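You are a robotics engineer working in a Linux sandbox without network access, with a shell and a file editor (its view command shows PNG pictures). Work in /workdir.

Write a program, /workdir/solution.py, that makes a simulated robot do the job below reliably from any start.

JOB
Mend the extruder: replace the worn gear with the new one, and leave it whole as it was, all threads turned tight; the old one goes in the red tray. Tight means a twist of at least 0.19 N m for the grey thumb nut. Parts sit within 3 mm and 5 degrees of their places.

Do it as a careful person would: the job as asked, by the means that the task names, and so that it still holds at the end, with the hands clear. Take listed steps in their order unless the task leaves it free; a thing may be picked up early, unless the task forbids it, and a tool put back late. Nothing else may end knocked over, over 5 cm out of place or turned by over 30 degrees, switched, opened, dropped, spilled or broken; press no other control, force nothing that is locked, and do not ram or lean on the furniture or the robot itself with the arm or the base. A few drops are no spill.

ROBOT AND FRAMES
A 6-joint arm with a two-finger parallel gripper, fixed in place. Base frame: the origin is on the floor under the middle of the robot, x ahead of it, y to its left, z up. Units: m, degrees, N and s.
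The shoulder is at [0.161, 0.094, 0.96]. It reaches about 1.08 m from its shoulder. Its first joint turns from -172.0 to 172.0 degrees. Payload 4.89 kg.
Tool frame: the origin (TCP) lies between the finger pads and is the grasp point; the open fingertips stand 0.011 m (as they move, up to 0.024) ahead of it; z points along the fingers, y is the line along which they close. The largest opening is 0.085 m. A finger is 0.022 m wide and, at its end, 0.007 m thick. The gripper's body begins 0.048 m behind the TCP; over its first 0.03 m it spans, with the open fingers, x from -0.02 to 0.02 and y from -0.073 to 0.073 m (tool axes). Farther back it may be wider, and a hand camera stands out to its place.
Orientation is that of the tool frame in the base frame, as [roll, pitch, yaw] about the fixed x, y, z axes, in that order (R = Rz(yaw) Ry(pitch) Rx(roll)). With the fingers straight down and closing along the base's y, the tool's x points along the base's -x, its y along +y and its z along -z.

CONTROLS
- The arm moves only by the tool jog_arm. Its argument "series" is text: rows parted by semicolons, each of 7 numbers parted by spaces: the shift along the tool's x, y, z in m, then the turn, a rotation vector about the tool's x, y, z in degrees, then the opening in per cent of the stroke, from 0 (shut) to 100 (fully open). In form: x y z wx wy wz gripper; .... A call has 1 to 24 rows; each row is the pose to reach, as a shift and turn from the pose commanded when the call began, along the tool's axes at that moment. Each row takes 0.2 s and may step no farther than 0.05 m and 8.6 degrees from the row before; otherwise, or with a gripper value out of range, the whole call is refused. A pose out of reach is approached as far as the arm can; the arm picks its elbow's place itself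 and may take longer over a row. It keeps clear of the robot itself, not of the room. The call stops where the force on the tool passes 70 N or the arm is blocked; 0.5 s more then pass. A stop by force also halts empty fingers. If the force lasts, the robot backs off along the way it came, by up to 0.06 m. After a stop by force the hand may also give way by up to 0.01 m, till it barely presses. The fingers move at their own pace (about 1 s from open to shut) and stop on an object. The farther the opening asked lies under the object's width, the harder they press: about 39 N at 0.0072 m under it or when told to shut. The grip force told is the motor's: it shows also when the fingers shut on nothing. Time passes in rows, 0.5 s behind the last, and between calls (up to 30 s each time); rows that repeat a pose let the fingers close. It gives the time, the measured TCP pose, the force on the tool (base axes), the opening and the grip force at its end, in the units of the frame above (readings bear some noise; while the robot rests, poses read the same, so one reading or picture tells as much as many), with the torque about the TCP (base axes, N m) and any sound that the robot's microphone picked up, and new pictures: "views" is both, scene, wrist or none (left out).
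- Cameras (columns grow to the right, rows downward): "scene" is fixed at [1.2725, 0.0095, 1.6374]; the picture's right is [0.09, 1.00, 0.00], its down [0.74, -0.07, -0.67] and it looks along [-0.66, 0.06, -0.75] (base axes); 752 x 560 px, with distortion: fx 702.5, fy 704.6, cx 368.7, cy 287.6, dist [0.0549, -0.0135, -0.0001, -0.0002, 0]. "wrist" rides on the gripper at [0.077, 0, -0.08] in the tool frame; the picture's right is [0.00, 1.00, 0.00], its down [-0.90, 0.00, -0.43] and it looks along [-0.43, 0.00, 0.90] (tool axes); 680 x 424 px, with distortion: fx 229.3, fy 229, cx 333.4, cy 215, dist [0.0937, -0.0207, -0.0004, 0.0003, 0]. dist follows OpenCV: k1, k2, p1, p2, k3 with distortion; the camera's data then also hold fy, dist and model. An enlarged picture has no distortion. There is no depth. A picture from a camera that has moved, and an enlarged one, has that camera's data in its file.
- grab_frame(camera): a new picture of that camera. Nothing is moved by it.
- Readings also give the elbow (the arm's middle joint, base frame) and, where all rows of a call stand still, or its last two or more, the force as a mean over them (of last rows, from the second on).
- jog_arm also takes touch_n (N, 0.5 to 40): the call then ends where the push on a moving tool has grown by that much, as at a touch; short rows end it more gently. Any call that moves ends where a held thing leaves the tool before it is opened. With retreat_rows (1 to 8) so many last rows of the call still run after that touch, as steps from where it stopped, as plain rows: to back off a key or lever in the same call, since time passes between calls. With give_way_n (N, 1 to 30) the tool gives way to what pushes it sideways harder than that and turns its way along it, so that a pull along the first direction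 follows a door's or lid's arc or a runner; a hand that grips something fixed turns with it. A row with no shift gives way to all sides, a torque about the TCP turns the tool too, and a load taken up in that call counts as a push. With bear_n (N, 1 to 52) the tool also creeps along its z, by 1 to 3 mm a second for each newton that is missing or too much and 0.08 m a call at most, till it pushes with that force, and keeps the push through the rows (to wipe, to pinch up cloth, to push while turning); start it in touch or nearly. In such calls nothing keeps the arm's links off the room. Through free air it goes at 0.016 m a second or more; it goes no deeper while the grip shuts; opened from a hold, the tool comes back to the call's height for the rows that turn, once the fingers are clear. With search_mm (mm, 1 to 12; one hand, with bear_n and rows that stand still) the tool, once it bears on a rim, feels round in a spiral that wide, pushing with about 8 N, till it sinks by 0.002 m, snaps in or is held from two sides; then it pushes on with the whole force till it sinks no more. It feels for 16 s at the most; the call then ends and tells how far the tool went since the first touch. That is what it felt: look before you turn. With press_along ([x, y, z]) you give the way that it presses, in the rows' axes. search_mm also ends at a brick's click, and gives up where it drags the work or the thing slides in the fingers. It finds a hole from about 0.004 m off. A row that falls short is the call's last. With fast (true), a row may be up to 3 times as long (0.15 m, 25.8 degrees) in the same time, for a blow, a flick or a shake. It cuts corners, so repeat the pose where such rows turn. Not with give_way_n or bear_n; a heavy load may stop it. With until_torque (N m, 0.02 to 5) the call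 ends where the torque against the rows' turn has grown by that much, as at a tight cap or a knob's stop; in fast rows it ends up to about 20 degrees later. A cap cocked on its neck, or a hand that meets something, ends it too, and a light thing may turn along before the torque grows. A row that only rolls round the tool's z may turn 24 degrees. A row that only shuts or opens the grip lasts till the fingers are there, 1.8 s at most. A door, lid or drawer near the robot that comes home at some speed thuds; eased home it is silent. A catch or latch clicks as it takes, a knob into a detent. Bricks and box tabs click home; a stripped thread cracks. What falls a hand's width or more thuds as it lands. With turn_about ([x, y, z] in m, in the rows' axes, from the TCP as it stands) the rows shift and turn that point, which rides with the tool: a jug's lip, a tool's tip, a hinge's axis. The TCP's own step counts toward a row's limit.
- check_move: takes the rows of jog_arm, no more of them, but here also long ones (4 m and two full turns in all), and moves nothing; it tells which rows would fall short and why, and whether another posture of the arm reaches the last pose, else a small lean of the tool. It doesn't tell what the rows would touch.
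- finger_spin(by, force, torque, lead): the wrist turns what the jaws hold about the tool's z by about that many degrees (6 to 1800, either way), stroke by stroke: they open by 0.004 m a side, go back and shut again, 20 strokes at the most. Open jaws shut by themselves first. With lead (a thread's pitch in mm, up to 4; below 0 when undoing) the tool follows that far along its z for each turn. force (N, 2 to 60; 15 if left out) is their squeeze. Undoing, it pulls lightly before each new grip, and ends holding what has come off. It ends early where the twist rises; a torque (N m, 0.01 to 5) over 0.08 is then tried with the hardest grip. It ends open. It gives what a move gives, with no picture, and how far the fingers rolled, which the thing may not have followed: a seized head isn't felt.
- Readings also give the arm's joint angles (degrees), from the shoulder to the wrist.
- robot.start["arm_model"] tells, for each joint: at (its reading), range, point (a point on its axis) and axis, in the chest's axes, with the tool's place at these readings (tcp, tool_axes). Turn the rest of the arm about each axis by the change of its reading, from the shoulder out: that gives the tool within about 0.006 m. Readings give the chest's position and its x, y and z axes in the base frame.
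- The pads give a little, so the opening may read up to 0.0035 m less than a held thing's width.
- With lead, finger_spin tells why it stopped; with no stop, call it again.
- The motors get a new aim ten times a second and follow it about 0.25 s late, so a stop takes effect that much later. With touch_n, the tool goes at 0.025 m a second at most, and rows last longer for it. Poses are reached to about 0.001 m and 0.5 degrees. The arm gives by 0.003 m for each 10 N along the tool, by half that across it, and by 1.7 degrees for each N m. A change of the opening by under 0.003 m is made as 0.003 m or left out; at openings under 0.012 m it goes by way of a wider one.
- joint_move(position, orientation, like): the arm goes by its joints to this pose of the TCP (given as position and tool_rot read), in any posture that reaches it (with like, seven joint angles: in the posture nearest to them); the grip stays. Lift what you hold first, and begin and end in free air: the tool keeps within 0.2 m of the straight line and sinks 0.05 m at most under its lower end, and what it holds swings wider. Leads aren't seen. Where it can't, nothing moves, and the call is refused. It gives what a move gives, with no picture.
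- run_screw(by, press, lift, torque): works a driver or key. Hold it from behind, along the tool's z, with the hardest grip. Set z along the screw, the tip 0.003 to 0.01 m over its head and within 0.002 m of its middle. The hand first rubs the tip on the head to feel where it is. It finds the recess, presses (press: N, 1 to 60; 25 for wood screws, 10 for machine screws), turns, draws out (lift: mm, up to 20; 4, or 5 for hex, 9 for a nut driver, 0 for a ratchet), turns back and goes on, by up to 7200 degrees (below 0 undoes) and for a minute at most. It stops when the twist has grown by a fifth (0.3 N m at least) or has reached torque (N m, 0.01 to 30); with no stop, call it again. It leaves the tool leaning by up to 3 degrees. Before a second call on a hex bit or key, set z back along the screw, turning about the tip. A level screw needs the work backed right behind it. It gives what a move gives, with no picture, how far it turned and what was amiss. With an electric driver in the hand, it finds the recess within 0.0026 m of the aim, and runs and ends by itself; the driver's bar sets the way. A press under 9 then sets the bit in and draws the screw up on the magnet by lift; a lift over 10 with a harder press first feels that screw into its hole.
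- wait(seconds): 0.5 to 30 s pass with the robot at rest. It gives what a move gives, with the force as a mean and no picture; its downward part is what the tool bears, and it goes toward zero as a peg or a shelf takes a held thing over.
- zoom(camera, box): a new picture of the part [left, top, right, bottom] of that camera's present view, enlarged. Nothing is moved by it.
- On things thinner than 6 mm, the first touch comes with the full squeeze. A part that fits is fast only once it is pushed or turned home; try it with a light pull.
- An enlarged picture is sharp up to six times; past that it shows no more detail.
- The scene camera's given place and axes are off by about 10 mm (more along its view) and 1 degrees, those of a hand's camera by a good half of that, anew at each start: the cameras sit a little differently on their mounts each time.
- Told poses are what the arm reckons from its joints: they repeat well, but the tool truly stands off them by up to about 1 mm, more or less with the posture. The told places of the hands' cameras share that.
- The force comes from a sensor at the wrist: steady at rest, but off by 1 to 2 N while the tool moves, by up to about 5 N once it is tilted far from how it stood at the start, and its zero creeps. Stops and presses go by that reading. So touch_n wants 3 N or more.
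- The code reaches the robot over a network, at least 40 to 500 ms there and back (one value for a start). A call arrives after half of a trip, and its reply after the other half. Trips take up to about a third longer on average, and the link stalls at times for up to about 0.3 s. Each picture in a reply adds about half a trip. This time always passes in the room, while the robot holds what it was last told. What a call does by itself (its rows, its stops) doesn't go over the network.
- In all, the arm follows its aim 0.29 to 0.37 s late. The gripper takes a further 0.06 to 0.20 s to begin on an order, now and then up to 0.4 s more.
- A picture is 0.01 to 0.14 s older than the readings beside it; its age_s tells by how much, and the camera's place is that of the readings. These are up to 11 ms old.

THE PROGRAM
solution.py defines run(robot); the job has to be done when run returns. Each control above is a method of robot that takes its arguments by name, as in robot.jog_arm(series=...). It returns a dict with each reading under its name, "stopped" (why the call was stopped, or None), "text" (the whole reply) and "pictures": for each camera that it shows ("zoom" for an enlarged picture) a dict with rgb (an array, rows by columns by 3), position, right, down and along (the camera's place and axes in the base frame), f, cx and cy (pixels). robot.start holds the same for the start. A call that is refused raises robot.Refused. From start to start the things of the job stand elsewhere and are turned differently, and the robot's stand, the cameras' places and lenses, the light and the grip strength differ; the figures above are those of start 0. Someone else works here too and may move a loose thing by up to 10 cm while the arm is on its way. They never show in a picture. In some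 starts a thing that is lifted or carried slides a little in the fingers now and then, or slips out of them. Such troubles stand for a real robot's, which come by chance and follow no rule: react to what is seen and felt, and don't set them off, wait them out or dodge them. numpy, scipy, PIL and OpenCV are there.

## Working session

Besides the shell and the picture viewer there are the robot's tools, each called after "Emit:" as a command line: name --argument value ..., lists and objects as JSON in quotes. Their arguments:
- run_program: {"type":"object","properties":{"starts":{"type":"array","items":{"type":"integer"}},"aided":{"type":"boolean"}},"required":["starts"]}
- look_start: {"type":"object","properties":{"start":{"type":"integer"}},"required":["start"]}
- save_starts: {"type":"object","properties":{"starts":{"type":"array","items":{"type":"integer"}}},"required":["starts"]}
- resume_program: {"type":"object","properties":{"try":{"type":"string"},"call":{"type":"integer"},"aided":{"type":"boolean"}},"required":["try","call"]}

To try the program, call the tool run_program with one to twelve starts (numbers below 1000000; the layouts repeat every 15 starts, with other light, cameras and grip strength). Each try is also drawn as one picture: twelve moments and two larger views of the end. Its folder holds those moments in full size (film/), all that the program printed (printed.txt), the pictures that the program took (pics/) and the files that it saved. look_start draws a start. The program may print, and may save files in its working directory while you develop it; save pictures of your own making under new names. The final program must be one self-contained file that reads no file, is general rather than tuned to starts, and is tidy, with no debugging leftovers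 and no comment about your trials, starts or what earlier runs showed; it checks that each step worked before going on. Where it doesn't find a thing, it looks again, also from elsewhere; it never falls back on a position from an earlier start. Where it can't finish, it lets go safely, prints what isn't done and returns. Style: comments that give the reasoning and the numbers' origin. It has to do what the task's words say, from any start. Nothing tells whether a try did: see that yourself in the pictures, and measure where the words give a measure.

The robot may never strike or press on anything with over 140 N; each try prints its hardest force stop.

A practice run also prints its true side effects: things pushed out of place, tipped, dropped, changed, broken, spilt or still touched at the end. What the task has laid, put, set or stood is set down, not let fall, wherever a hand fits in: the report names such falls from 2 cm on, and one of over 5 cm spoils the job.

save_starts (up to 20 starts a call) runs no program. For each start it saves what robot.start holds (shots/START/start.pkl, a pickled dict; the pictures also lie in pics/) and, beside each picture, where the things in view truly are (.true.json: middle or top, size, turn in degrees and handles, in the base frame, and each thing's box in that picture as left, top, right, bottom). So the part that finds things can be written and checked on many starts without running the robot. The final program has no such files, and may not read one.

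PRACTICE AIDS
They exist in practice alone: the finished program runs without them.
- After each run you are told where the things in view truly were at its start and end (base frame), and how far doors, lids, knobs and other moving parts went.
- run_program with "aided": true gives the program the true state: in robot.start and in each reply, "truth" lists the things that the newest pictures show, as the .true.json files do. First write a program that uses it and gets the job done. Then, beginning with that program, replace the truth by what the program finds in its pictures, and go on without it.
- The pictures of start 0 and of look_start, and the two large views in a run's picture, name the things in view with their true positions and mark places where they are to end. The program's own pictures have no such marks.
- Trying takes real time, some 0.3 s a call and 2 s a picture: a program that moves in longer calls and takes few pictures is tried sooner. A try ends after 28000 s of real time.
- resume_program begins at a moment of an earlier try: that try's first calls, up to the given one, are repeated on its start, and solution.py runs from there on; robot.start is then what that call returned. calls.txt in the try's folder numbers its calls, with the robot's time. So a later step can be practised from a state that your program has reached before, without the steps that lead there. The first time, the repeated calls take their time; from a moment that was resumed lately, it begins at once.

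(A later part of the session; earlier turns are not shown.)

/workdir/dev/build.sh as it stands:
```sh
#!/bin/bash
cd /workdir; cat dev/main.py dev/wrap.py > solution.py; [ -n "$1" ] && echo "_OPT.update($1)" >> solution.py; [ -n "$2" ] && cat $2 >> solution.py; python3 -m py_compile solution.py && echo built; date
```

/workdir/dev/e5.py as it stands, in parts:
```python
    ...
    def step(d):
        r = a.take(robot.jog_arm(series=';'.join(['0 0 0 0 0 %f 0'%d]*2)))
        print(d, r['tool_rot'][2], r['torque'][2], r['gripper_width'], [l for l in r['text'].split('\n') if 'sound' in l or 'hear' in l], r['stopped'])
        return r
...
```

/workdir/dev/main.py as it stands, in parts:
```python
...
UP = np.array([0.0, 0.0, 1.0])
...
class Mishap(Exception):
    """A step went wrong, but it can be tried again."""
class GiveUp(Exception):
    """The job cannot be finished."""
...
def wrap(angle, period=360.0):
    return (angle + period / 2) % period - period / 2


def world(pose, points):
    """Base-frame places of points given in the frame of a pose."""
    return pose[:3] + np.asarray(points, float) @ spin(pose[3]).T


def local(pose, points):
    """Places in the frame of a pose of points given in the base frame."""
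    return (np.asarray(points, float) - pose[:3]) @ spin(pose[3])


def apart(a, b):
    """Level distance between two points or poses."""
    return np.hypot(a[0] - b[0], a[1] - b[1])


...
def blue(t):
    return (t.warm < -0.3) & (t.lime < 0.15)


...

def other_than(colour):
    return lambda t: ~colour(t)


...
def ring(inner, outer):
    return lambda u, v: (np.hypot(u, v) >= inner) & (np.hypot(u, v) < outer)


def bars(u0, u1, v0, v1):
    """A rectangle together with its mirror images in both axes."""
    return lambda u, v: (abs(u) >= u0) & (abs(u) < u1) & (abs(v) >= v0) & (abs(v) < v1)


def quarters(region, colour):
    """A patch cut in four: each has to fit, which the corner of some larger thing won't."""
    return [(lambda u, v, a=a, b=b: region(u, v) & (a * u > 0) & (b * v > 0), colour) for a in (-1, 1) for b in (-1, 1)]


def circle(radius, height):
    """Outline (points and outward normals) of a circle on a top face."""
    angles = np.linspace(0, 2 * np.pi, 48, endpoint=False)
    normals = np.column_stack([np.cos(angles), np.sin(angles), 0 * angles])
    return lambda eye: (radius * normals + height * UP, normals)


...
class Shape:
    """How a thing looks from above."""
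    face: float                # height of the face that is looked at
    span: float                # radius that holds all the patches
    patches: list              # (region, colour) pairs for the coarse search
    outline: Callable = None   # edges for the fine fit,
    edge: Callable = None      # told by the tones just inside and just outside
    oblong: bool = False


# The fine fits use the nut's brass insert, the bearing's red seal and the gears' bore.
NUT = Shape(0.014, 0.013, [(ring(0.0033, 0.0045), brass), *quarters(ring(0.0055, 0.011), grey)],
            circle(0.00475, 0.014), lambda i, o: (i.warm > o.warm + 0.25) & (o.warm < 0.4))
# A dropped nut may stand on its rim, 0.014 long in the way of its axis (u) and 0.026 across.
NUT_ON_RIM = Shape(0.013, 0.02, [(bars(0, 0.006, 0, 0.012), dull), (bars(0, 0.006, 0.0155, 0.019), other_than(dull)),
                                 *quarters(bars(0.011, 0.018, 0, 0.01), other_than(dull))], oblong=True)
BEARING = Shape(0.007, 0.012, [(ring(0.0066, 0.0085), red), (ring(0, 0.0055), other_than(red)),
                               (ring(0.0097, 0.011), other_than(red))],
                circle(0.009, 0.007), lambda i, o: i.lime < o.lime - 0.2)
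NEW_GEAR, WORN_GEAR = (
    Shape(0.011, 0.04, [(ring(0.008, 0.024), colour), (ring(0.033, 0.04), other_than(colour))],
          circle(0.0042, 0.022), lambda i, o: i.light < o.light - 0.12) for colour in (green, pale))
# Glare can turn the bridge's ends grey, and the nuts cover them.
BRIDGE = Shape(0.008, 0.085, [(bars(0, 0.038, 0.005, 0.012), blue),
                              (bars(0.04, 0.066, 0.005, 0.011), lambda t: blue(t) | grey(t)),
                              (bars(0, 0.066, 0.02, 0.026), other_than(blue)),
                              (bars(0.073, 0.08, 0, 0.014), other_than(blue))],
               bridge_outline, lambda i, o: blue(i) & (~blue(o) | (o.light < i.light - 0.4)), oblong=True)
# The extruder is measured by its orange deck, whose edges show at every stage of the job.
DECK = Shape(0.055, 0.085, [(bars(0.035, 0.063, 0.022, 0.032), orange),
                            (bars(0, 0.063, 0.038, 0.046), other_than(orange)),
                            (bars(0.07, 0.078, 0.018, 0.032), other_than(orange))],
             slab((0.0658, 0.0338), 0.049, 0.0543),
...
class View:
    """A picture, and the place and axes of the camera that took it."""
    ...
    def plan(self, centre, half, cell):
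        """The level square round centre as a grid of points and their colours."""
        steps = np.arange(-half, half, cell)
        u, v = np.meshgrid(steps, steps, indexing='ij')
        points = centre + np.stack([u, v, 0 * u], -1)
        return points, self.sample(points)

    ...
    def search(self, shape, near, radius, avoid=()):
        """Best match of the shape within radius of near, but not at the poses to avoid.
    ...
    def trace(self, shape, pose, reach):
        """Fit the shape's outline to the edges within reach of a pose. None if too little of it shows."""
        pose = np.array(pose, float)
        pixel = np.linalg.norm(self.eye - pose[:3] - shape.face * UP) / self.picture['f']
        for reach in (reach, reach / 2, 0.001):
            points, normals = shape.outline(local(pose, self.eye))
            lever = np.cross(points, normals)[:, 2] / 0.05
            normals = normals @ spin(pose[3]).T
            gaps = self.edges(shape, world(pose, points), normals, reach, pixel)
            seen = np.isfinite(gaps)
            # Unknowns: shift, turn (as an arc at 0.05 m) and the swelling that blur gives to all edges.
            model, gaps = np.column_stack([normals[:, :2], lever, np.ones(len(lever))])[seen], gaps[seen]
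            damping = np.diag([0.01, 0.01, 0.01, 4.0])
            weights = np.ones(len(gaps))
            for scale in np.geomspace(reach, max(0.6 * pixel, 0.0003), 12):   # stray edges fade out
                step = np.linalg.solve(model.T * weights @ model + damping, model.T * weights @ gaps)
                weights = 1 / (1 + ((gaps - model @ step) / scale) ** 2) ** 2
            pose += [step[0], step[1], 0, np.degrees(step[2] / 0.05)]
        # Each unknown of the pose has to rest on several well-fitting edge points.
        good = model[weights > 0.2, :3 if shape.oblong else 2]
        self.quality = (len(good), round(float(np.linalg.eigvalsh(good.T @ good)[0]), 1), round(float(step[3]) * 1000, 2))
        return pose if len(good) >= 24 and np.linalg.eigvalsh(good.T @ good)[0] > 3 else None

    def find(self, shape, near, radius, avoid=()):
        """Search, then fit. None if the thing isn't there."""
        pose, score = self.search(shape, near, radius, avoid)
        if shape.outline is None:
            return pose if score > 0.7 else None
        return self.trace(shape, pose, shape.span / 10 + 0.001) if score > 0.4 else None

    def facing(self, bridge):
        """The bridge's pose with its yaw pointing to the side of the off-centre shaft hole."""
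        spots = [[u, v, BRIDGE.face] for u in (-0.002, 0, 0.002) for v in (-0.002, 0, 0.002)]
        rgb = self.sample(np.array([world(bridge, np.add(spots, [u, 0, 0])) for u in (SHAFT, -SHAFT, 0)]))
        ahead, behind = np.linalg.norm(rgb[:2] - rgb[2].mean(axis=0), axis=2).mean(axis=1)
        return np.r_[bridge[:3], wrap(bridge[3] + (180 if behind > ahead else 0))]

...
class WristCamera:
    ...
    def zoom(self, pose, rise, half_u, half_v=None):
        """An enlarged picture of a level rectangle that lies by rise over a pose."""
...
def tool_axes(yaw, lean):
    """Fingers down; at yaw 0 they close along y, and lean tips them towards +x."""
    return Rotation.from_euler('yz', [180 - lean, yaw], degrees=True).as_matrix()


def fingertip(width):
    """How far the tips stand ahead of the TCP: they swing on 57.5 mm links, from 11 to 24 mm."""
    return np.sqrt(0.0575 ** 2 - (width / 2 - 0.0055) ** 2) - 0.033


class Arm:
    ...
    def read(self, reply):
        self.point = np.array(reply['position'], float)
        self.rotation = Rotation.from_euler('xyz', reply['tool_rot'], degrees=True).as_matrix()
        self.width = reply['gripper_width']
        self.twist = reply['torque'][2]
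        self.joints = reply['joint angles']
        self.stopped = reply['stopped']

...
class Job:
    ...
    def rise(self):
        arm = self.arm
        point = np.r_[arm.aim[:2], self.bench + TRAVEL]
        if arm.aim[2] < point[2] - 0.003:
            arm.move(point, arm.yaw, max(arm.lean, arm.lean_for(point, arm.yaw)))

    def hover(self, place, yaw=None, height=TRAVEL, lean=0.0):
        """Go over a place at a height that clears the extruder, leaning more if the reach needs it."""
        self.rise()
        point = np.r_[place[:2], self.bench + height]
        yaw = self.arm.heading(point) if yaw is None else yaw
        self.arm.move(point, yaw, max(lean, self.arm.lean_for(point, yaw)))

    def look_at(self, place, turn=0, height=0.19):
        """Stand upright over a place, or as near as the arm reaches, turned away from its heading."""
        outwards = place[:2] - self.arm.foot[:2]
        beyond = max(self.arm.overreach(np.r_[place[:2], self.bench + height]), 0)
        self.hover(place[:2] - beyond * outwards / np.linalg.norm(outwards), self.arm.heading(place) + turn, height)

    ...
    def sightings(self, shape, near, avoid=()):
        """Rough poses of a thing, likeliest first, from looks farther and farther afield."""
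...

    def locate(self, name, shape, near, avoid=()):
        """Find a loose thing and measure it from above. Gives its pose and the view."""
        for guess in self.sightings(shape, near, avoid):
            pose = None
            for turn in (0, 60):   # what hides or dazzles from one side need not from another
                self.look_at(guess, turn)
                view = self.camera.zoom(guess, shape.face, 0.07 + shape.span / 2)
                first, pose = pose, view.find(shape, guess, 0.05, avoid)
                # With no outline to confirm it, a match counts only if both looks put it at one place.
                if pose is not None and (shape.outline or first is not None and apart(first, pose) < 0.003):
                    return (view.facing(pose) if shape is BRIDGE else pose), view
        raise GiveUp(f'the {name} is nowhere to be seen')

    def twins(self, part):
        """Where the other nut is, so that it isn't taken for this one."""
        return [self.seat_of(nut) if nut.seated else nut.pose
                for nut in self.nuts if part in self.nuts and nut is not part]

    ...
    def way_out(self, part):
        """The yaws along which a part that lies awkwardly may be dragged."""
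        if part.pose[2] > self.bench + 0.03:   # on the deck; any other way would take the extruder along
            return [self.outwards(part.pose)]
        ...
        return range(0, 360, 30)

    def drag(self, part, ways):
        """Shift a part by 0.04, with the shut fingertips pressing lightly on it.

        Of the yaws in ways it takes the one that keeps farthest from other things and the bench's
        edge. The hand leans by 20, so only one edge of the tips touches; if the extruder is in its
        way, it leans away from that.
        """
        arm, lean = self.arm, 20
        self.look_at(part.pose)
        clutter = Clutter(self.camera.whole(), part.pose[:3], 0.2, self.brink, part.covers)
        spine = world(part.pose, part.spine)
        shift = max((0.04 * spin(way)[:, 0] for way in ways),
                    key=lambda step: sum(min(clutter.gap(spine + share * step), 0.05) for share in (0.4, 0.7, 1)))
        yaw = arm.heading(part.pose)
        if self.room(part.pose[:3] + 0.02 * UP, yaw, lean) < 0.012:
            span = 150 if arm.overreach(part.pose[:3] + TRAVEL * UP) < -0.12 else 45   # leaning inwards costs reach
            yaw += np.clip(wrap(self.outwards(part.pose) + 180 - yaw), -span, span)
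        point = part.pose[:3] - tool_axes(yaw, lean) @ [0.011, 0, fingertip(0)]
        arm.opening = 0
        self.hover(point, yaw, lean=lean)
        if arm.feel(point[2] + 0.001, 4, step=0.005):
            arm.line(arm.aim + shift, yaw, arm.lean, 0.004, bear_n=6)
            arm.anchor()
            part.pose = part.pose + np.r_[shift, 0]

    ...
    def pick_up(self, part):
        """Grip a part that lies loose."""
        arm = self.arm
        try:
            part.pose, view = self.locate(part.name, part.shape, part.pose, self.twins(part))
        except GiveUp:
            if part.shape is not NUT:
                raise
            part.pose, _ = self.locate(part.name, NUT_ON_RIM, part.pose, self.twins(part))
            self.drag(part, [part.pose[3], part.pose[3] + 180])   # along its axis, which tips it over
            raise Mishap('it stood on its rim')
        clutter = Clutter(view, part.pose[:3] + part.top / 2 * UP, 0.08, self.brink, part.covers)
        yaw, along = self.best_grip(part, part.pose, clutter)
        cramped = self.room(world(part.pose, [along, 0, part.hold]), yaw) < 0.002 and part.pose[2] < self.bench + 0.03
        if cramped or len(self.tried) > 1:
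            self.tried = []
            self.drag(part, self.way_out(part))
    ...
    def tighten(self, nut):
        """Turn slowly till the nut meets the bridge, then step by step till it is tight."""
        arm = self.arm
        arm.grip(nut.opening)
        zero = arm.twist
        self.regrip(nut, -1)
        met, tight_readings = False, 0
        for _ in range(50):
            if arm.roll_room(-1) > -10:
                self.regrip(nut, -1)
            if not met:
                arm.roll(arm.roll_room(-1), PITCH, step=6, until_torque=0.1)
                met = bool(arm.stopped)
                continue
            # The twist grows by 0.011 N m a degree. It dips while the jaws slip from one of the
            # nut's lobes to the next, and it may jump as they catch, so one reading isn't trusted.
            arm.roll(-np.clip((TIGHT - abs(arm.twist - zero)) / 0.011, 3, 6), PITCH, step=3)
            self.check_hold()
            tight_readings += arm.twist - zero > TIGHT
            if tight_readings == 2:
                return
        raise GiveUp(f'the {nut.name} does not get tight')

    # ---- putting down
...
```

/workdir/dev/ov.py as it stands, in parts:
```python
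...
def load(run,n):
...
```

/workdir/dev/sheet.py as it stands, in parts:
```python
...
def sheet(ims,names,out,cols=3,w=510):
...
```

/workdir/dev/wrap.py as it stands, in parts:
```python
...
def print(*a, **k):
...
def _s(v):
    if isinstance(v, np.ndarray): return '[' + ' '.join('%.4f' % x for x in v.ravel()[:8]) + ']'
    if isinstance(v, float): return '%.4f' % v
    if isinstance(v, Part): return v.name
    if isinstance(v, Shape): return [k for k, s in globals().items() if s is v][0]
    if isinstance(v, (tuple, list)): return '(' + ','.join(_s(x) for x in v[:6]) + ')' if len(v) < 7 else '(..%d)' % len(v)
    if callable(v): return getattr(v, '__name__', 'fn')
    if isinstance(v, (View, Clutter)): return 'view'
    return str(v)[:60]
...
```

View /workdir/pics/b.png

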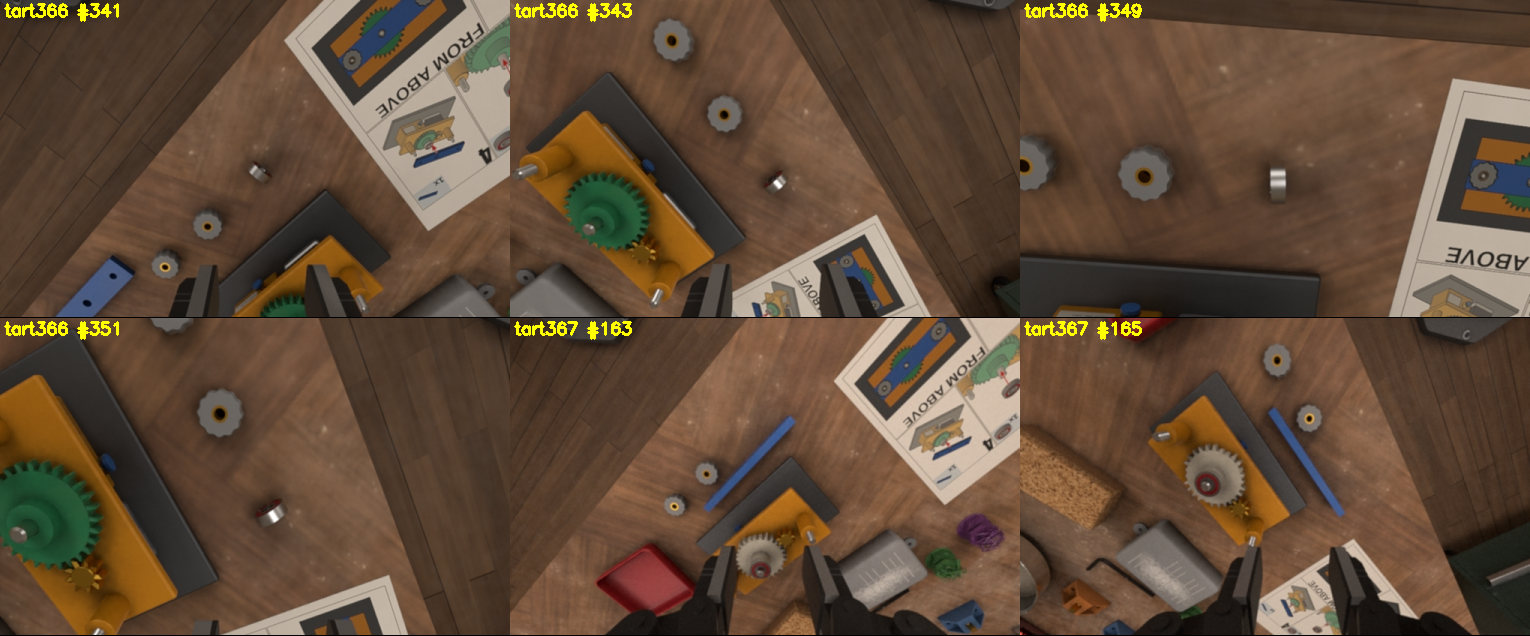

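```bash
cd /workdir && awk '/DROP .* ball/{f=1} f' runs/041_start360/trace.txt | grep -v "search .*0.0070\|search .*0.0800" | cut -c1-170 | head -44; echo ======; awk '/DROP fit new/{f=1} f' runs/041_start361/trace.txt | grep -v "search .*0.0070\|search .*0.0800" | cut -c1-170 | head -40; python3 dev/ov.py 041_start360 259 261 265 041_start361 275 277 281
```

```text
** DROP fit ball bearing f=0.63 [ 0.778 -0.01 ]
**   fell ball bearing wrist [([0.784, -0.009, 0.813], 180, -121.0)]
** ball bearing: it slipped out of the fingers
 > clear_hand   [#255 t=578]
 > hunt ball bearing  [#257 t=583]
  > triangulate ball bearing [0.7781 -0.0102 0.9600]  [#257 t=583]
  < triangulate  -> [0.7835 -0.0089 0.8090 0.0000]
 < hunt  -> None pose=[0.7835 -0.0089 0.8090 0.0000] seated=False
 > fit ball bearing  [#261 t=591]
  > take ball bearing  [#261 t=591]
   > pick_up ball bearing  [#261 t=591]
    > locate ball bearing BEARING [0.7835 -0.0089 0.8090 0.0000] ()  [#261 t=591]
     < search BEARING [0.7835 -0.0089 0.8090 0.0000] 0.0500 () -> ([0.7838 -0.0091 0.8090 0.0000],1.0000) pic#263
     < trace BEARING [0.7838 -0.0091 0.8090 0.0000] 0.0022 -> [0.7837 -0.0090 0.8090 0.0000] q=(48, 24.0, 0.05) pic#263
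    < locate  -> ([0.7837 -0.0090 0.8090 0.0000],view)
    < best_grip ball bearing [0.7837 -0.0090 0.8090 0.0000] view -> (14.2810,0)
    > way_out ball bearing  [#263 t=595]
    < way_out  -> range(0, 360, 30)
    > drag ball bearing range(0, 360, 30)  [#263 t=595]
     > outwards [0.7837 -0.0090 0.8090 0.0000]  [#265 t=597]
     < outwards  -> -172.1516
     < feel 0.8365 4 -> True p=[0.7863 -0.0090 0.8816] tw=-0.04 w=0.0000 j6=-20 stopped in row 18: the force on the tool changed b
** ball bearing: it lay where the fingers do not fit
 > clear_hand   [#268 t=608]
 > hunt ball bearing  [#271 t=614]
  > triangulate ball bearing [0.7513 -0.0086 0.9600]  [#271 t=614]
  < triangulate  -> [0.7838 -0.0088 0.8085 0.0000]
 < hunt  -> None pose=[0.7838 -0.0088 0.8085 0.0000] seated=False
 > fit ball bearing  [#275 t=622]
  > take ball bearing  [#275 t=622]
   > pick_up ball bearing  [#275 t=622]
    > locate ball bearing BEARING [0.7838 -0.0088 0.8085 0.0000] ()  [#275 t=622]
     < search BEARING [0.7838 -0.0088 0.8085 0.0000] 0.0500 () -> ([0.7837 -0.0093 0.8085 0.0000],1.0000) pic#277
     < trace BEARING [0.7837 -0.0093 0.8085 0.0000] 0.0022 -> [0.7838 -0.0092 0.8085 0.0000] q=(48, 24.0, 0.07) pic#277
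    < locate  -> ([0.7838 -0.0092 0.8085 0.0000],view)
    < best_grip ball bearing [0.7838 -0.0092 0.8085 0.0000] view -> (14.2610,0)
    > way_out ball bearing  [#277 t=626]
    < way_out  -> range(0, 360, 30)
    > drag ball bearing range(0, 360, 30)  [#277 t=626]
     > outwards [0.7838 -0.0092 0.8085 0.0000]  [#279 t=628]
     < outwards  -> -171.7154
     < feel 0.8360 4 -> True p=[0.7861 -0.0090 0.8815] tw=-0.04 w=0.0000 j6=-21 stopped in row 18: the force on the tool changed b
** ball bearing: it lay where the fingers do not fit
 > clear_hand   [#282 t=639]
======
** DROP fit new gear f=0.99 [ 0.922 -0.06 ]
**   fell new gear wrist [([0.906, -0.086, 0.874], 137, 142.0)]
** new gear: it slipped out of the fingers
 > clear_hand   [#271 t=555]
 > hunt new gear  [#273 t=559]
  > triangulate new gear [0.9220 -0.0601 0.9611]  [#273 t=559]
  < triangulate  -> [0.9064 -0.0865 0.8656 0.0000]
 < hunt  -> None pose=[0.9064 -0.0865 0.8656 0.0000] seated=False
 > fit new gear  [#277 t=566]
  > take new gear  [#277 t=566]
   > pick_up new gear  [#277 t=566]
    > locate new gear NEW_GEAR [0.9064 -0.0865 0.8656 0.0000] ()  [#277 t=566]
     < search NEW_GEAR [0.9064 -0.0865 0.8656 0.0000] 0.0500 () -> ([0.9076 -0.0840 0.8656 0.0000],0.9697) pic#279
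     < trace NEW_GEAR [0.9076 -0.0840 0.8656 0.0000] 0.0050 -> None q=(19, 8.1, 0.06) pic#279
     < search NEW_GEAR [0.9064 -0.0865 0.8656 0.0000] 0.0500 () -> ([0.9076 -0.0815 0.8656 0.0000],0.8041) pic#281
     < trace NEW_GEAR [0.9076 -0.0815 0.8656 0.0000] 0.0050 -> None q=(17, 6.3, 0.07) pic#281
     < search NEW_GEAR [0.9064 -0.0865 0.8011 0.0000] 0.4000 () -> ([0.9351 -0.0865 0.8011 0.0000],0.7902) pic#283
     < search NEW_GEAR [0.9351 -0.0865 0.8011 0.0000] 0.0500 () -> ([0.9189 -0.0853 0.8011 0.0000],0.6716) pic#285
     < trace NEW_GEAR [0.9189 -0.0853 0.8011 0.0000] 0.0050 -> None q=(5, 0.6, 0.01) pic#285
     < search NEW_GEAR [0.9351 -0.0865 0.8011 0.0000] 0.0500 () -> ([0.9251 -0.0590 0.8011 0.0000],0.7926) pic#287
     < trace NEW_GEAR [0.9251 -0.0590 0.8011 0.0000] 0.0050 -> None q=(7, 0.5, 0.0) pic#287
     < search NEW_GEAR [0.9064 -0.0865 0.8011 0.0000] 0.4000 ([0.9351 -0.0865 0.8011 0.0000]) -> ([1.1314 0.0960 0.8011 0.0000],0.7100) pic#283
     < search NEW_GEAR [1.1314 0.0960 0.8011 0.0000] 0.0500 () -> ([1.1326 0.0947 0.8011 0.0000],0.7789) pic#289
     < trace NEW_GEAR [1.1326 0.0947 0.8011 0.0000] 0.0050 -> None q=(22, 9.0, 0.02) pic#289
     < search NEW_GEAR [1.1314 0.0960 0.8011 0.0000] 0.0500 () -> ([1.1314 0.0947 0.8011 0.0000],0.7873) pic#291
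     < trace NEW_GEAR [1.1314 0.0947 0.8011 0.0000] 0.0050 -> None q=(22, 9.4, -0.35) pic#291
     < search NEW_GEAR [0.9064 -0.0865 0.8011 0.0000] 0.5000 ([0.9351 -0.0865 0.8011 0.0000],[1.1314 0.0960 0.8011 0.0000]) -> ([1.1189 0.1147 0.8011 0.0000],0.7070) pic#
     < search NEW_GEAR [1.1189 0.1147 0.8011 0.0000] 0.0500 () -> ([1.1326 0.0935 0.8011 0.0000],0.7847) pic#294
     < trace NEW_GEAR [1.1326 0.0935 0.8011 0.0000] 0.0050 -> None q=(14, 4.2, -0.09) pic#294
     < search NEW_GEAR [1.1189 0.1147 0.8011 0.0000] 0.0500 () -> ([1.1314 0.0947 0.8011 0.0000],0.7918) pic#296
     < trace NEW_GEAR [1.1314 0.0947 0.8011 0.0000] 0.0050 -> [1.1305 0.0937 0.8011 -0.0000] q=(24, 9.7, -0.37) pic#296
    < locate  -> ([1.1305 0.0937 0.8011 -0.0000],view)
    < best_grip new gear [1.1305 0.0937 0.8011 -0.0000] view -> (35.0018,0)
   !! #297 out of reach, approached as far as the arm can: row 2 (row 2: joint 3 at its end (1 is at the shoulder); short by 0.027 m and 6.0 degrees)
   !! #298 out of reach, approached as far as the arm can: row 1 (row 1: joint 3 at its end (1 is at the shoulder); short by 0.022 m and 4.0 degrees)
   !! #299 out of reach, approached as far as the arm can: row 1 (row 1: joint 3 at its end (1 is at the shoulder); short by 0.021 m and 4.0 degrees)
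** new gear: the place is out of reach
 > clear_hand   [#299 t=601]
 > hunt new gear  [#301 t=604]
  > triangulate new gear [0.9689 0.0937 0.9811]  [#301 t=604]
```

View /workdir/pics/a.png

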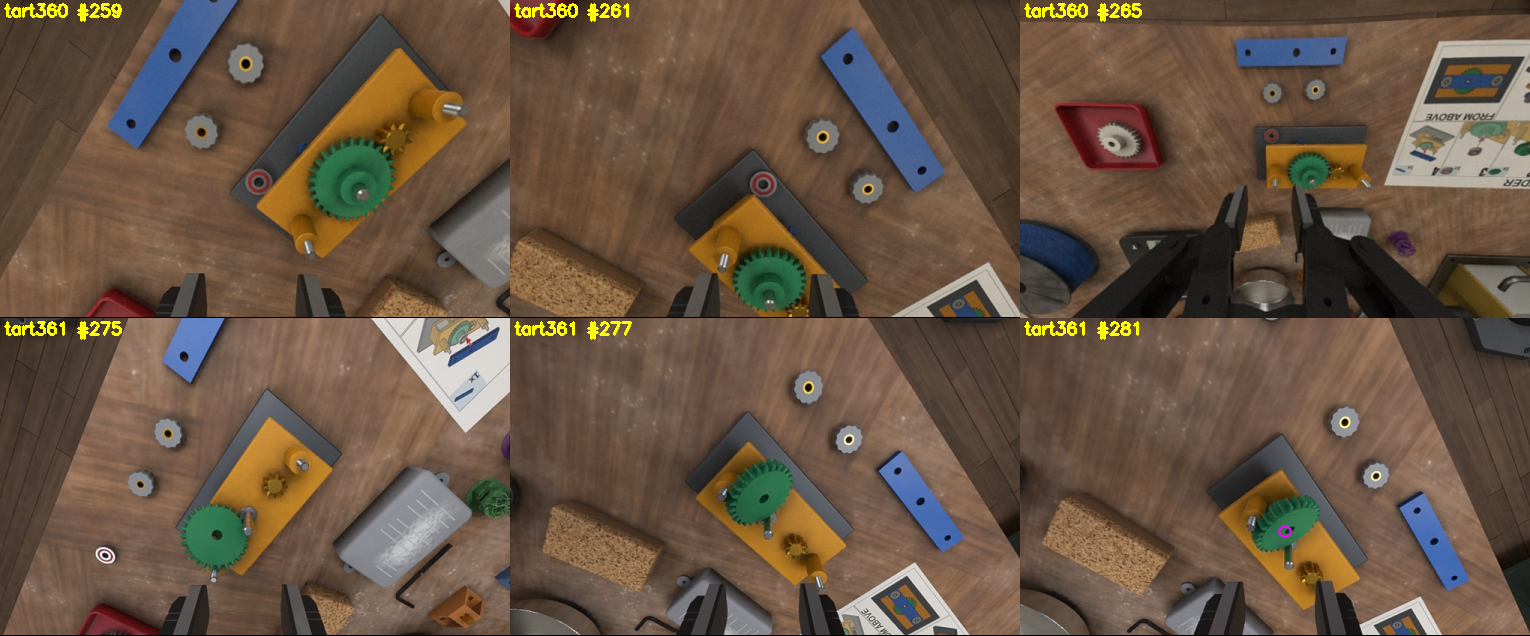

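```bash
cd /workdir && python3 - <<'EOF'
s=open('dev/main.py').read()
def rep(a,b,n=1):
    global s
    assert s.count(a)==n,(a,s.count(a))
    s=s.replace(a,b)
rep("""        self.quality = (len(good), round(float(np.linalg.eigvalsh(good.T @ good)[0]), 1), round(float(step[3]) * 1000, 2))
""","")
rep("""    oblong: bool = False


# The fine fits use the nut's brass insert, the bearing's red seal and the gears' bore.
NUT = Shape(0.014, 0.013, [(ring(0.0033, 0.0045), brass), *quarters(ring(0.0055, 0.011), grey)],
            circle(0.00475, 0.014), lambda i, o: (i.warm > o.warm + 0.25) & (o.warm < 0.4))
# A dropped nut may stand on its rim, 0.014 long in the way of its axis (u) and 0.026 across.
NUT_ON_RIM = Shape(0.013, 0.02, [(bars(0, 0.006, 0, 0.012), dull), (bars(0, 0.006, 0.0155, 0.019), other_than(dull)),
                                 *quarters(bars(0.011, 0.018, 0, 0.01), other_than(dull))], oblong=True)
BEARING = Shape(0.007, 0.012, [(ring(0.0066, 0.0085), red), (ring(0, 0.0055), other_than(red)),
                               (ring(0.0097, 0.011), other_than(red))],
                circle(0.009, 0.007), lambda i, o: i.lime < o.lime - 0.2)
NEW_GEAR, WORN_GEAR = (
    Shape(0.011, 0.04, [(ring(0.008, 0.024), colour), (ring(0.033, 0.04), other_than(colour))],
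          circle(0.0042, 0.022), lambda i, o: i.light < o.light - 0.12) for colour in (green, pale))
""","""    oblong: bool = False
    toppled: 'Shape' = None    # how it looks if a fall has left it standing on its edge


def on_edge(face, inner, outer, colour):
    \"\"\"A part on its edge, with its axis along v: a bar that fills the inner half sizes and ends short of the outer.\"\"\"
    return Shape(face, outer[0] + 0.005, [
        (bars(0, inner[0], 0, inner[1]), colour),
        (bars(outer[0], outer[0] + 0.004, 0, inner[1]), other_than(colour)),
        *quarters(bars(inner[0] / 2, inner[0], outer[1], outer[1] + 0.006), other_than(colour))], oblong=True)


# The fine fits use the nut's brass insert, the bearing's red seal and the gears' bore.
NUT = Shape(0.014, 0.013, [(ring(0.0033, 0.0045), brass), *quarters(ring(0.0055, 0.011), grey)],
            circle(0.00475, 0.014), lambda i, o: (i.warm > o.warm + 0.25) & (o.warm < 0.4),
            toppled=on_edge(0.013, (0.012, 0.006), (0.0155, 0.011), dull))
BEARING = Shape(0.007, 0.012, [(ring(0.0066, 0.0085), red), (ring(0, 0.0055), other_than(red)),
                               (ring(0.0097, 0.011), other_than(red))],
                circle(0.009, 0.007), lambda i, o: i.lime < o.lime - 0.2,
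                toppled=on_edge(0.02, (0.005, 0.003), (0.012, 0.005), grey))
NEW_GEAR, WORN_GEAR = (
    Shape(0.011, 0.04, [(ring(0.008, 0.024), colour), (ring(0.033, 0.04), other_than(colour))],
          circle(0.0042, 0.022), lambda i, o: i.light < o.light - 0.12,
          toppled=on_edge(0.04, (0.026, 0.004), (0.033, 0.014), colour)) for colour in (green, pale))
""")
rep("""               bridge_outline, lambda i, o: blue(i) & (~blue(o) | (o.light < i.light - 0.4)), oblong=True)
""","""               bridge_outline, lambda i, o: blue(i) & (~blue(o) | (o.light < i.light - 0.4)), oblong=True,
               toppled=on_edge(0.024, (0.06, 0.003), (0.074, 0.01), blue))
""")
rep('''    def locate(self, name, shape, near, avoid=()):
        """Find a loose thing and measure it from above. Gives its pose and the view."""
        for guess in self.sightings(shape, near, avoid):
            pose = None
            for turn in (0, 60):   # what hides or dazzles from one side need not from another
                self.look_at(guess, turn)
                view = self.camera.zoom(guess, shape.face, 0.07 + shape.span / 2)
                first, pose = pose, view.find(shape, guess, 0.05, avoid)
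                # With no outline to confirm it, a match counts only if both looks put it at one place.
                if pose is not None and (shape.outline or first is not None and apart(first, pose) < 0.003):
                    return (view.facing(pose) if shape is BRIDGE else pose), view
        raise GiveUp(f'the {name} is nowhere to be seen')
''','''    def measure(self, shape, guess, avoid=()):
        """Measure from above a thing that is within 0.05 of a guess. Gives its pose and the view, or None."""
        pose = None
        for turn in (0, 60):   # what hides or dazzles from one side need not from another
            self.look_at(guess, turn)
            view = self.camera.zoom(guess, shape.face, 0.07 + shape.span / 2)
            first, pose = pose, view.find(shape, guess, 0.05, avoid)
            # With no outline to confirm it, a match counts only if both looks put it at one place.
            if pose is not None and (shape.outline or first is not None and apart(first, pose) < shape.span / 6):
                return (view.facing(pose) if shape is BRIDGE else pose), view
        return None

    def locate(self, name, shape, near, avoid=()):
        """Find a loose thing, wherever it is on the bench, and measure it."""
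        for guess in self.sightings(shape, near, avoid):
            found = self.measure(shape, guess, avoid)
            if found is not None:
                return found
        raise GiveUp(f'the {name} is nowhere to be seen')
''')
rep('''        arm = self.arm
        try:
            part.pose, view = self.locate(part.name, part.shape, part.pose, self.twins(part))
        except GiveUp:
            if part.shape is not NUT:
                raise
            part.pose, _ = self.locate(part.name, NUT_ON_RIM, part.pose, self.twins(part))
            self.drag(part, [part.pose[3], part.pose[3] + 180])   # along its axis, which tips it over
            raise Mishap('it stood on its rim')
''','''        arm = self.arm
        if part.pose[2] > self.bench + 0.005 and self.measure(part.shape, part.pose, self.twins(part)) is None:
            self.drag(part, self.way_out(part))
            raise Mishap('it lay askew on something')
        try:
            part.pose, view = self.locate(part.name, part.shape, part.pose, self.twins(part))
        except GiveUp:
            part.pose, _ = self.locate(part.name, part.shape.toppled, part.pose, self.twins(part))
            self.drag(part, [part.pose[3] - 90, part.pose[3] + 90])   # along its axis, which tips it over
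            raise Mishap('it stood on its edge')
''')
rep("self.locate(part.name, NUT_ON_RIM, part.pose","self.locate(part.name, NUT.toppled, part.pose")
rep('''            if tight_readings == 2:
                return
''','''            if tight_readings == 2:
                print(f'{nut.name}: tight at {arm.twist - zero:.2f} N m')
                return
''')
open('dev/main.py','w').write(s)
w=open('dev/wrap.py').read()
w=w.replace("if isinstance(v, Shape): return [k for k, s in globals().items() if s is v][0]","if isinstance(v, Shape): return ([k for k, s in globals().items() if s is v] + [k + '_ON_EDGE' for k, s in globals().items() if isinstance(s, Shape) and s.toppled is v])[0]")
open('dev/wrap.py','w').write(w)
EOF
cat > dev/t_edge.py <<'EOF'
import sys; sys.path.insert(0,'dev')
from ov import *
np.set_printoptions(precision=4,suppress=True)
for run,ns,sh,near in (('041_start366',(341,343,349,351,353,354),BEARING,[0.721,0.057,0.8,0]),('041_start367',(163,165,173,175,177),BRIDGE,[0.794,0.091,0.8013,0])):
    for n in ns:
        v,_=view(run,n); print(run,n,v.search(sh.toppled,np.array(near),0.1))
EOF
python3 dev/t_edge.py
```

```text
041_start366 341 (array([  0.7177,   0.0563,   0.8   , -15.    ]), 0.9807692766189575)
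041_start366 343 (array([ 0.7187,  0.0563,  0.8   , 10.    ]), 1.0)
041_start366 349 (array([ 0.7177,  0.0563,  0.8   , 10.    ]), 1.0)
041_start366 351 (array([ 0.7187,  0.0569,  0.8   , 10.    ]), 1.0)
041_start366 353 (array([ 0.7193,  0.0563,  0.8   , 10.    ]), 1.0)
041_start366 354 (array([  0.7172,   0.0579,   0.8   , -15.    ]), 1.0)
041_start367 163 (array([  0.7952,   0.0897,   0.8013, -90.    ]), 0.9727891087532043)
041_start367 165 (array([  0.7952,   0.0897,   0.8013, -90.    ]), 0.9387754797935486)
041_start367 173 (array([  0.7952,   0.0897,   0.8013, -85.    ]), 0.9338842630386353)
041_start367 175 (array([  0.7952,   0.0897,   0.8013, -90.    ]), 0.9455782175064087)
041_start367 177 (array([  0.7952,   0.0897,   0.8013, -90.    ]), 0.9387754797935486)
```

```bash
cd /workdir && cat > dev/t_edge2.py <<'EOF'
import sys; sys.path.insert(0,'dev')
from ov import *
np.set_printoptions(precision=3,suppress=True)
import glob,re
from multiprocessing import Pool
def one(run):
    log=pickle.load(open(f'runs/{run}/log.pkl','rb'))
    ns=[c['n'] for c in log['calls'] if c['name']=='grab_frame' and c['args']['camera']=='wrist']
    ext=[e['out'] for e in log['vision'] if e['shape']=='DECK' and e['out'] is not None][0]
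    v=View(load(run,ns[min(4,len(ns)-1)]))
    out=[]
    for name in ('NUT','BEARING','NEW_GEAR','WORN_GEAR','BRIDGE'):
        p,s=v.search(getattr(main,name).toppled,np.r_[ext[0]-0.05,ext[1],0.8,0],0.2 if name!='BEARING' else 0.15)
        out.append('%s %.2f %s'%(name[:4],s,(p[:2]-ext[:2]) if s>0.5 else ''))
    return run+' '+' | '.join(out)
runs=[r.split('/')[1] for r in sorted(glob.glob('runs/*_start21?'))+sorted(glob.glob('runs/*_start22?'))]
with Pool(4) as p:
    for l in p.map(one,runs): print(l)
EOF
time python3 dev/t_edge2.py
```

```text
036_start210 NUT 0.71 [-0.092 -0.061] | BEAR 1.00 [ 0.052 -0.077] | NEW_ 0.36  | WORN 1.00 [ 0.008 -0.014] | BRID 0.41 
036_start211 NUT 0.69 [-0.099 -0.053] | BEAR 1.00 [ 0.047 -0.071] | NEW_ 0.15  | WORN 0.99 [ 0.002 -0.006] | BRID 0.43 
036_start212 NUT 0.67 [-0.095 -0.058] | BEAR 1.00 [ 0.054 -0.075] | NEW_ 0.66 [-0.03   0.194] | WORN 0.99 [ 0.008 -0.008] | BRID 0.43 
036_start213 NUT 0.74 [-0.099 -0.055] | BEAR 0.99 [0.039 0.069] | NEW_ 0.56 [-0.034  0.197] | WORN 0.92 [-0.005 -0.008] | BRID 0.43 
036_start214 NUT 0.72 [-0.107 -0.059] | BEAR 0.99 [ 0.04  -0.075] | NEW_ 0.21  | WORN 0.99 [-0.007 -0.009] | BRID 0.43 
036_start215 NUT 0.74 [-0.104 -0.057] | BEAR 1.00 [ 0.036 -0.075] | NEW_ 0.19  | WORN 1.00 [-0.007 -0.01 ] | BRID 0.44 
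036_start216 NUT 0.74 [-0.09  -0.053] | BEAR 1.00 [ 0.059 -0.067] | NEW_ 0.29  | WORN 0.99 [ 0.009 -0.002] | BRID 0.42 
036_start217 NUT 0.68 [-0.11 -0.06] | BEAR 1.00 [ 0.034 -0.075] | NEW_ 0.20  | WORN 0.96 [-0.011 -0.01 ] | BRID 0.43 
037_start218 NUT 0.73 [-0.097 -0.056] | BEAR 1.00 [ 0.046 -0.075] | NEW_ 0.40  | WORN 0.96 [ 0.003 -0.008] | BRID 0.43 
037_start219 NUT 0.70 [-0.103 -0.062] | BEAR 1.00 [ 0.043 -0.079] | NEW_ 0.23  | WORN 0.99 [-0.004 -0.012] | BRID 0.43 
037_start220 NUT 0.72 [-0.096 -0.053] | BEAR 1.00 [ 0.041 -0.067] | NEW_ 0.19  | WORN 0.98 [-0.001 -0.006] | BRID 0.42 
037_start221 NUT 0.67 [-0.103 -0.058] | BEAR 1.00 [ 0.044 -0.074] | NEW_ 0.20  | WORN 0.99 [-0.001 -0.009] | BRID 0.43 
037_start222 NUT 0.71 [-0.098 -0.058] | BEAR 1.00 [ 0.043 -0.073] | NEW_ 0.19  | WORN 0.84 [-0.003 -0.01 ] | BRID 0.44 
037_start223 NUT 0.73 [-0.106 -0.056] | BEAR 1.00 [0.038 0.076] | NEW_ 0.49  | WORN 0.94 [-0.008 -0.008] | BRID 0.43 
037_start224 NUT 0.78 [-0.101 -0.058] | BEAR 0.98 [ 0.044 -0.069] | NEW_ 0.21  | WORN 0.95 [-0.004 -0.006] | BRID 0.44 
real	1m41.073s
user	3m16.746s
sys	0m1.420s
```

```bash
cd /workdir && python3 - <<'EOF'
s=open('dev/main.py').read()
def rep(a,b,n=1):
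    global s
    assert s.count(a)==n,(a,s.count(a))
    s=s.replace(a,b)
rep('''    """A part on its edge, with its axis along v: a bar that fills the inner half sizes and ends short of the outer."""
    return Shape(face, outer[0] + 0.005, [
        (bars(0, inner[0], 0, inner[1]), colour),
        (bars(outer[0], outer[0] + 0.004, 0, inner[1]), other_than(colour)),
        *quarters(bars(inner[0] / 2, inner[0], outer[1], outer[1] + 0.006), other_than(colour))], oblong=True)
''','''    """A part on its edge, with its axis along v: a bar whose half sizes lie between inner and outer."""
    around = other_than(colour, orange)   # a bar on the deck is one of the extruder's pins
    return Shape(face, outer[0] + 0.005,
                 [(bars(0, inner[0], 0, inner[1]), colour), (bars(outer[0], outer[0] + 0.004, 0, inner[1]), around),
                  *quarters(bars(inner[0] / 2, inner[0], outer[1], outer[1] + 0.006), around)], oblong=True)
''')
rep('''def other_than(colour):
    return lambda t: ~colour(t)
''','''def other_than(*colours):
    return lambda t: ~np.any([colour(t) for colour in colours], axis=0)
''')
open('dev/main.py','w').write(s)
EOF
python3 dev/t_edge.py; sed -i "s/for name in ('NUT','BEARING','NEW_GEAR','WORN_GEAR','BRIDGE')/for name in ('NUT','BEARING')/" dev/t_edge2.py; python3 dev/t_edge2.py
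```

```text
041_start366 341 (array([  0.7177,   0.0563,   0.8   , -15.    ]), 0.9807692766189575)
041_start366 343 (array([ 0.7187,  0.0563,  0.8   , 10.    ]), 1.0)
041_start366 349 (array([ 0.7177,  0.0563,  0.8   , 10.    ]), 1.0)
041_start366 351 (array([ 0.7187,  0.0569,  0.8   , 10.    ]), 1.0)
041_start366 353 (array([ 0.7193,  0.0563,  0.8   , 10.    ]), 1.0)
041_start366 354 (array([  0.7172,   0.0579,   0.8   , -15.    ]), 1.0)
041_start367 163 (array([  0.7952,   0.0897,   0.8013, -90.    ]), 0.9727891087532043)
041_start367 165 (array([  0.7952,   0.0897,   0.8013, -90.    ]), 0.9387754797935486)
041_start367 173 (array([  0.7952,   0.0897,   0.8013, -85.    ]), 0.9338842630386353)
041_start367 175 (array([  0.7952,   0.0897,   0.8013, -90.    ]), 0.9455782175064087)
041_start367 177 (array([  0.7952,   0.0897,   0.8013, -90.    ]), 0.9387754797935486)
036_start210 NUT 0.71 [-0.092 -0.061] | BEAR 1.00 [ 0.052 -0.077]
036_start211 NUT 0.69 [-0.099 -0.053] | BEAR 1.00 [ 0.047 -0.071]
036_start212 NUT 0.67 [-0.095 -0.058] | BEAR 1.00 [ 0.054 -0.075]
036_start213 NUT 0.74 [-0.099 -0.055] | BEAR 0.99 [0.039 0.069]
036_start214 NUT 0.72 [-0.107 -0.059] | BEAR 0.99 [ 0.04  -0.075]
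036_start215 NUT 0.74 [-0.104 -0.057] | BEAR 1.00 [ 0.036 -0.075]
036_start216 NUT 0.74 [-0.09  -0.053] | BEAR 1.00 [ 0.059 -0.067]
036_start217 NUT 0.68 [-0.11 -0.06] | BEAR 1.00 [ 0.034 -0.075]
037_start218 NUT 0.73 [-0.097 -0.056] | BEAR 1.00 [ 0.046 -0.075]
037_start219 NUT 0.70 [-0.103 -0.062] | BEAR 1.00 [ 0.043 -0.079]
037_start220 NUT 0.72 [-0.096 -0.053] | BEAR 1.00 [ 0.041 -0.067]
037_start221 NUT 0.67 [-0.103 -0.058] | BEAR 1.00 [ 0.044 -0.074]
037_start222 NUT 0.71 [-0.098 -0.058] | BEAR 1.00 [ 0.043 -0.073]
037_start223 NUT 0.73 [-0.106 -0.056] | BEAR 1.00 [0.038 0.076]
037_start224 NUT 0.78 [-0.101 -0.058] | BEAR 0.98 [ 0.044 -0.069]
```

```bash
cd /workdir && cat > dev/t_edge3.py <<'EOF'
import sys; sys.path.insert(0,'dev')
from ov import *
ims=[];names=[]
for run in ('036_start210','036_start213','037_start219'):
    log=pickle.load(open(f'runs/{run}/log.pkl','rb'))
    ns=[c['n'] for c in log['calls'] if c['name']=='grab_frame' and c['args']['camera']=='wrist']
    ext=[e['out'] for e in log['vision'] if e['shape']=='DECK' and e['out'] is not None][0]
    v=View(load(run,ns[4]))
    p,s=v.search(BEARING.toppled,np.r_[ext[0]-0.05,ext[1],0.8,0],0.15)
    pts,rgb=v.plan(p[:3]+0.02*UP,0.05,0.00025)
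    im=np.nan_to_num(rgb).astype(np.uint8).copy(); cv2.circle(im,(200,200),48,(0,255,255),1)
    ims.append(im); names.append(run+' %d'%p[3])
sheet(ims,names,'pics/a.png',cols=3,w=400)
EOF
python3 dev/t_edge3.py
```

```text
(no output)
```

View /workdir/pics/a.png

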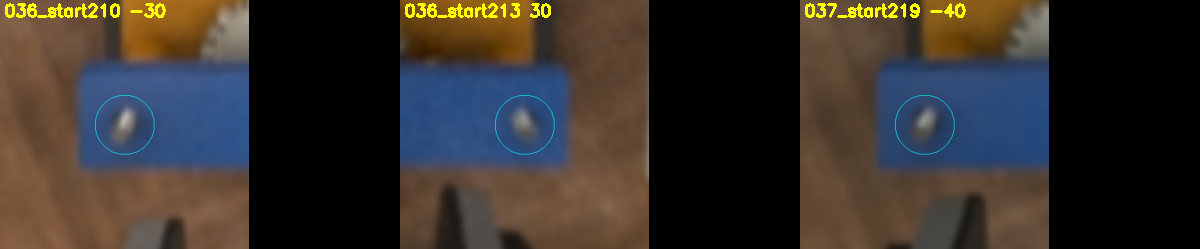

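```bash
cd /workdir && python3 - <<'EOF'
s=open('dev/main.py').read()
def rep(a,b,n=1):
    global s
    assert s.count(a)==n,(a,s.count(a))
    s=s.replace(a,b)
rep('''def other_than(*colours):
    return lambda t: ~np.any([colour(t) for colour in colours], axis=0)
''','''def other_than(colour):
    return lambda t: ~colour(t)
''')
rep("def on_edge(face, inner, outer, colour):","def on_edge(face, inner, outer, colour, around):")
rep('''    around = other_than(colour, orange)   # a bar on the deck is one of the extruder's pins
''','')
rep("(0.0155, 0.011), dull))","(0.0155, 0.011), dull, other_than(dull)))")
rep("(0.012, 0.005), grey))","(0.012, 0.005), grey, wooden))   # wood: a pin looks much the same")
rep('''          toppled=on_edge(0.04, (0.026, 0.004), (0.033, 0.014), colour)) for colour in (green, pale))''',
'''          toppled=on_edge(0.04, (0.026, 0.004), (0.033, 0.014), colour, other_than(colour)))
    for colour in (green, pale))''')
rep("(0.074, 0.01), blue))","(0.074, 0.01), blue, other_than(blue)))")
rep('''        Of the yaws in ways it takes the one that keeps farthest from other things and the bench's
        edge. The hand leans by 20, so only one edge of the tips touches; if the extruder is in its
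        way, it leans away from that.
        """
        arm, lean = self.arm, 20
''','''        Of the yaws in ways it takes the one that keeps farthest from other things and the bench's
        edge. The hand leans by 20, so only one edge of the tips touches; if the extruder is in its
        way, it leans away from that.
        """
        arm, lean, spot = self.arm, 20, part.pose[:3]
''')
rep('''        point = part.pose[:3] - tool_axes(yaw, lean) @ [0.011, 0, fingertip(0)]
''','''        along, across, height = local(self.extruder, spot)
        if abs(along) < 0.066 and abs(across) < 0.058 and height < 0.03:   # the tips have to pass the deck's edge
            lean, spot = 3, world(self.extruder, [along, np.copysign(0.058, across), height])
        point = spot - tool_axes(yaw, lean) @ [0.011, 0, fingertip(0)]
''')
open('dev/main.py','w').write(s)
EOF
python3 dev/t_edge.py; python3 dev/t_edge2.py | cut -c1-80 | head -6; grep -n "def drag" -A32 dev/main.py
```

```text
041_start366 341 (array([  0.7177,   0.0563,   0.8   , -15.    ]), 0.9807692766189575)
041_start366 343 (array([  0.7187,   0.0558,   0.8   , -40.    ]), 0.8690206408500671)
041_start366 349 (array([ 0.7182,  0.0563,  0.8   , 10.    ]), 1.0)
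041_start366 351 (array([  0.7161,   0.0574,   0.8   , -10.    ]), 0.6366817951202393)
041_start366 353 (array([ 0.7177,  0.0563,  0.8   , 10.    ]), 1.0)
041_start366 354 (array([  0.7581,   0.1004,   0.8   , -40.    ]), 0.9213269948959351)
041_start367 163 (array([  0.7952,   0.0897,   0.8013, -90.    ]), 0.9727891087532043)
041_start367 165 (array([  0.7952,   0.0897,   0.8013, -90.    ]), 0.9387754797935486)
041_start367 173 (array([  0.7952,   0.0897,   0.8013, -85.    ]), 0.9338842630386353)
041_start367 175 (array([  0.7952,   0.0897,   0.8013, -90.    ]), 0.9455782175064087)
041_start367 177 (array([  0.7952,   0.0897,   0.8013, -90.    ]), 0.9387754797935486)
036_start210 NUT 0.71 [-0.092 -0.061] | BEAR 0.41 
036_start211 NUT 0.69 [-0.099 -0.053] | BEAR 0.44 
036_start212 NUT 0.67 [-0.095 -0.058] | BEAR 0.49 
036_start213 NUT 0.74 [-0.099 -0.055] | BEAR 0.59 [-0.105 -0.058]
036_start214 NUT 0.72 [-0.107 -0.059] | BEAR 0.69 [-0.178  0.066]
036_start215 NUT 0.74 [-0.104 -0.057] | BEAR 0.49 
960:    def drag(self, part, ways):
961-        """Shift a part by 0.04, with the shut fingertips pressing lightly on it.
962-
963-        Of the yaws in ways it takes the one that keeps farthest from other things and the bench's
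964-        edge. The hand leans by 20, so only one edge of the tips touches; if the extruder is in its
965-        way, it leans away from that.
966-        """
967-        arm, lean, spot = self.arm, 20, part.pose[:3]
968-        self.look_at(part.pose)
969-        clutter = Clutter(self.camera.whole(), part.pose[:3], 0.2, self.brink, part.covers)
970-        spine = world(part.pose, part.spine)
971-        shift = max((0.04 * spin(way)[:, 0] for way in ways),
972-                    key=lambda step: sum(min(clutter.gap(spine + share * step), 0.05) for share in (0.4, 0.7, 1)))
973-        yaw = arm.heading(part.pose)
974-        if self.room(part.pose[:3] + 0.02 * UP, yaw, lean) < 0.012:
975-            span = 150 if arm.overreach(part.pose[:3] + TRAVEL * UP) < -0.12 else 45   # leaning inwards costs reach
976-            yaw += np.clip(wrap(self.outwards(part.pose) + 180 - yaw), -span, span)
977-        along, across, height = local(self.extruder, spot)
978-        if abs(along) < 0.066 and abs(across) < 0.058 and height < 0.03:   # the tips have to pass the deck's edge
979-            lean, spot = 3, world(self.extruder, [along, np.copysign(0.058, across), height])
980-        point = spot - tool_axes(yaw, lean) @ [0.011, 0, fingertip(0)]
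981-        arm.opening = 0
982-        self.hover(point, yaw, lean=lean)
983-        if arm.feel(point[2] + 0.001, 4, step=0.005):
984-            arm.line(arm.aim + shift, yaw, arm.lean, 0.004, bear_n=6)
985-            arm.anchor()
986-            part.pose = part.pose + np.r_[shift, 0]
987-
988-    def close_on(self, part, yaw, lean=0.0, along=0.0):
989-        """From just over the part, feel down round it and shut the jaws."""
990-        arm = self.arm
991-        # A leaning finger's corner hangs lower than its middle.
992-        point = world(part.pose, [along, 0, part.hold + 0.011 * np.sin(np.radians(lean))])
```

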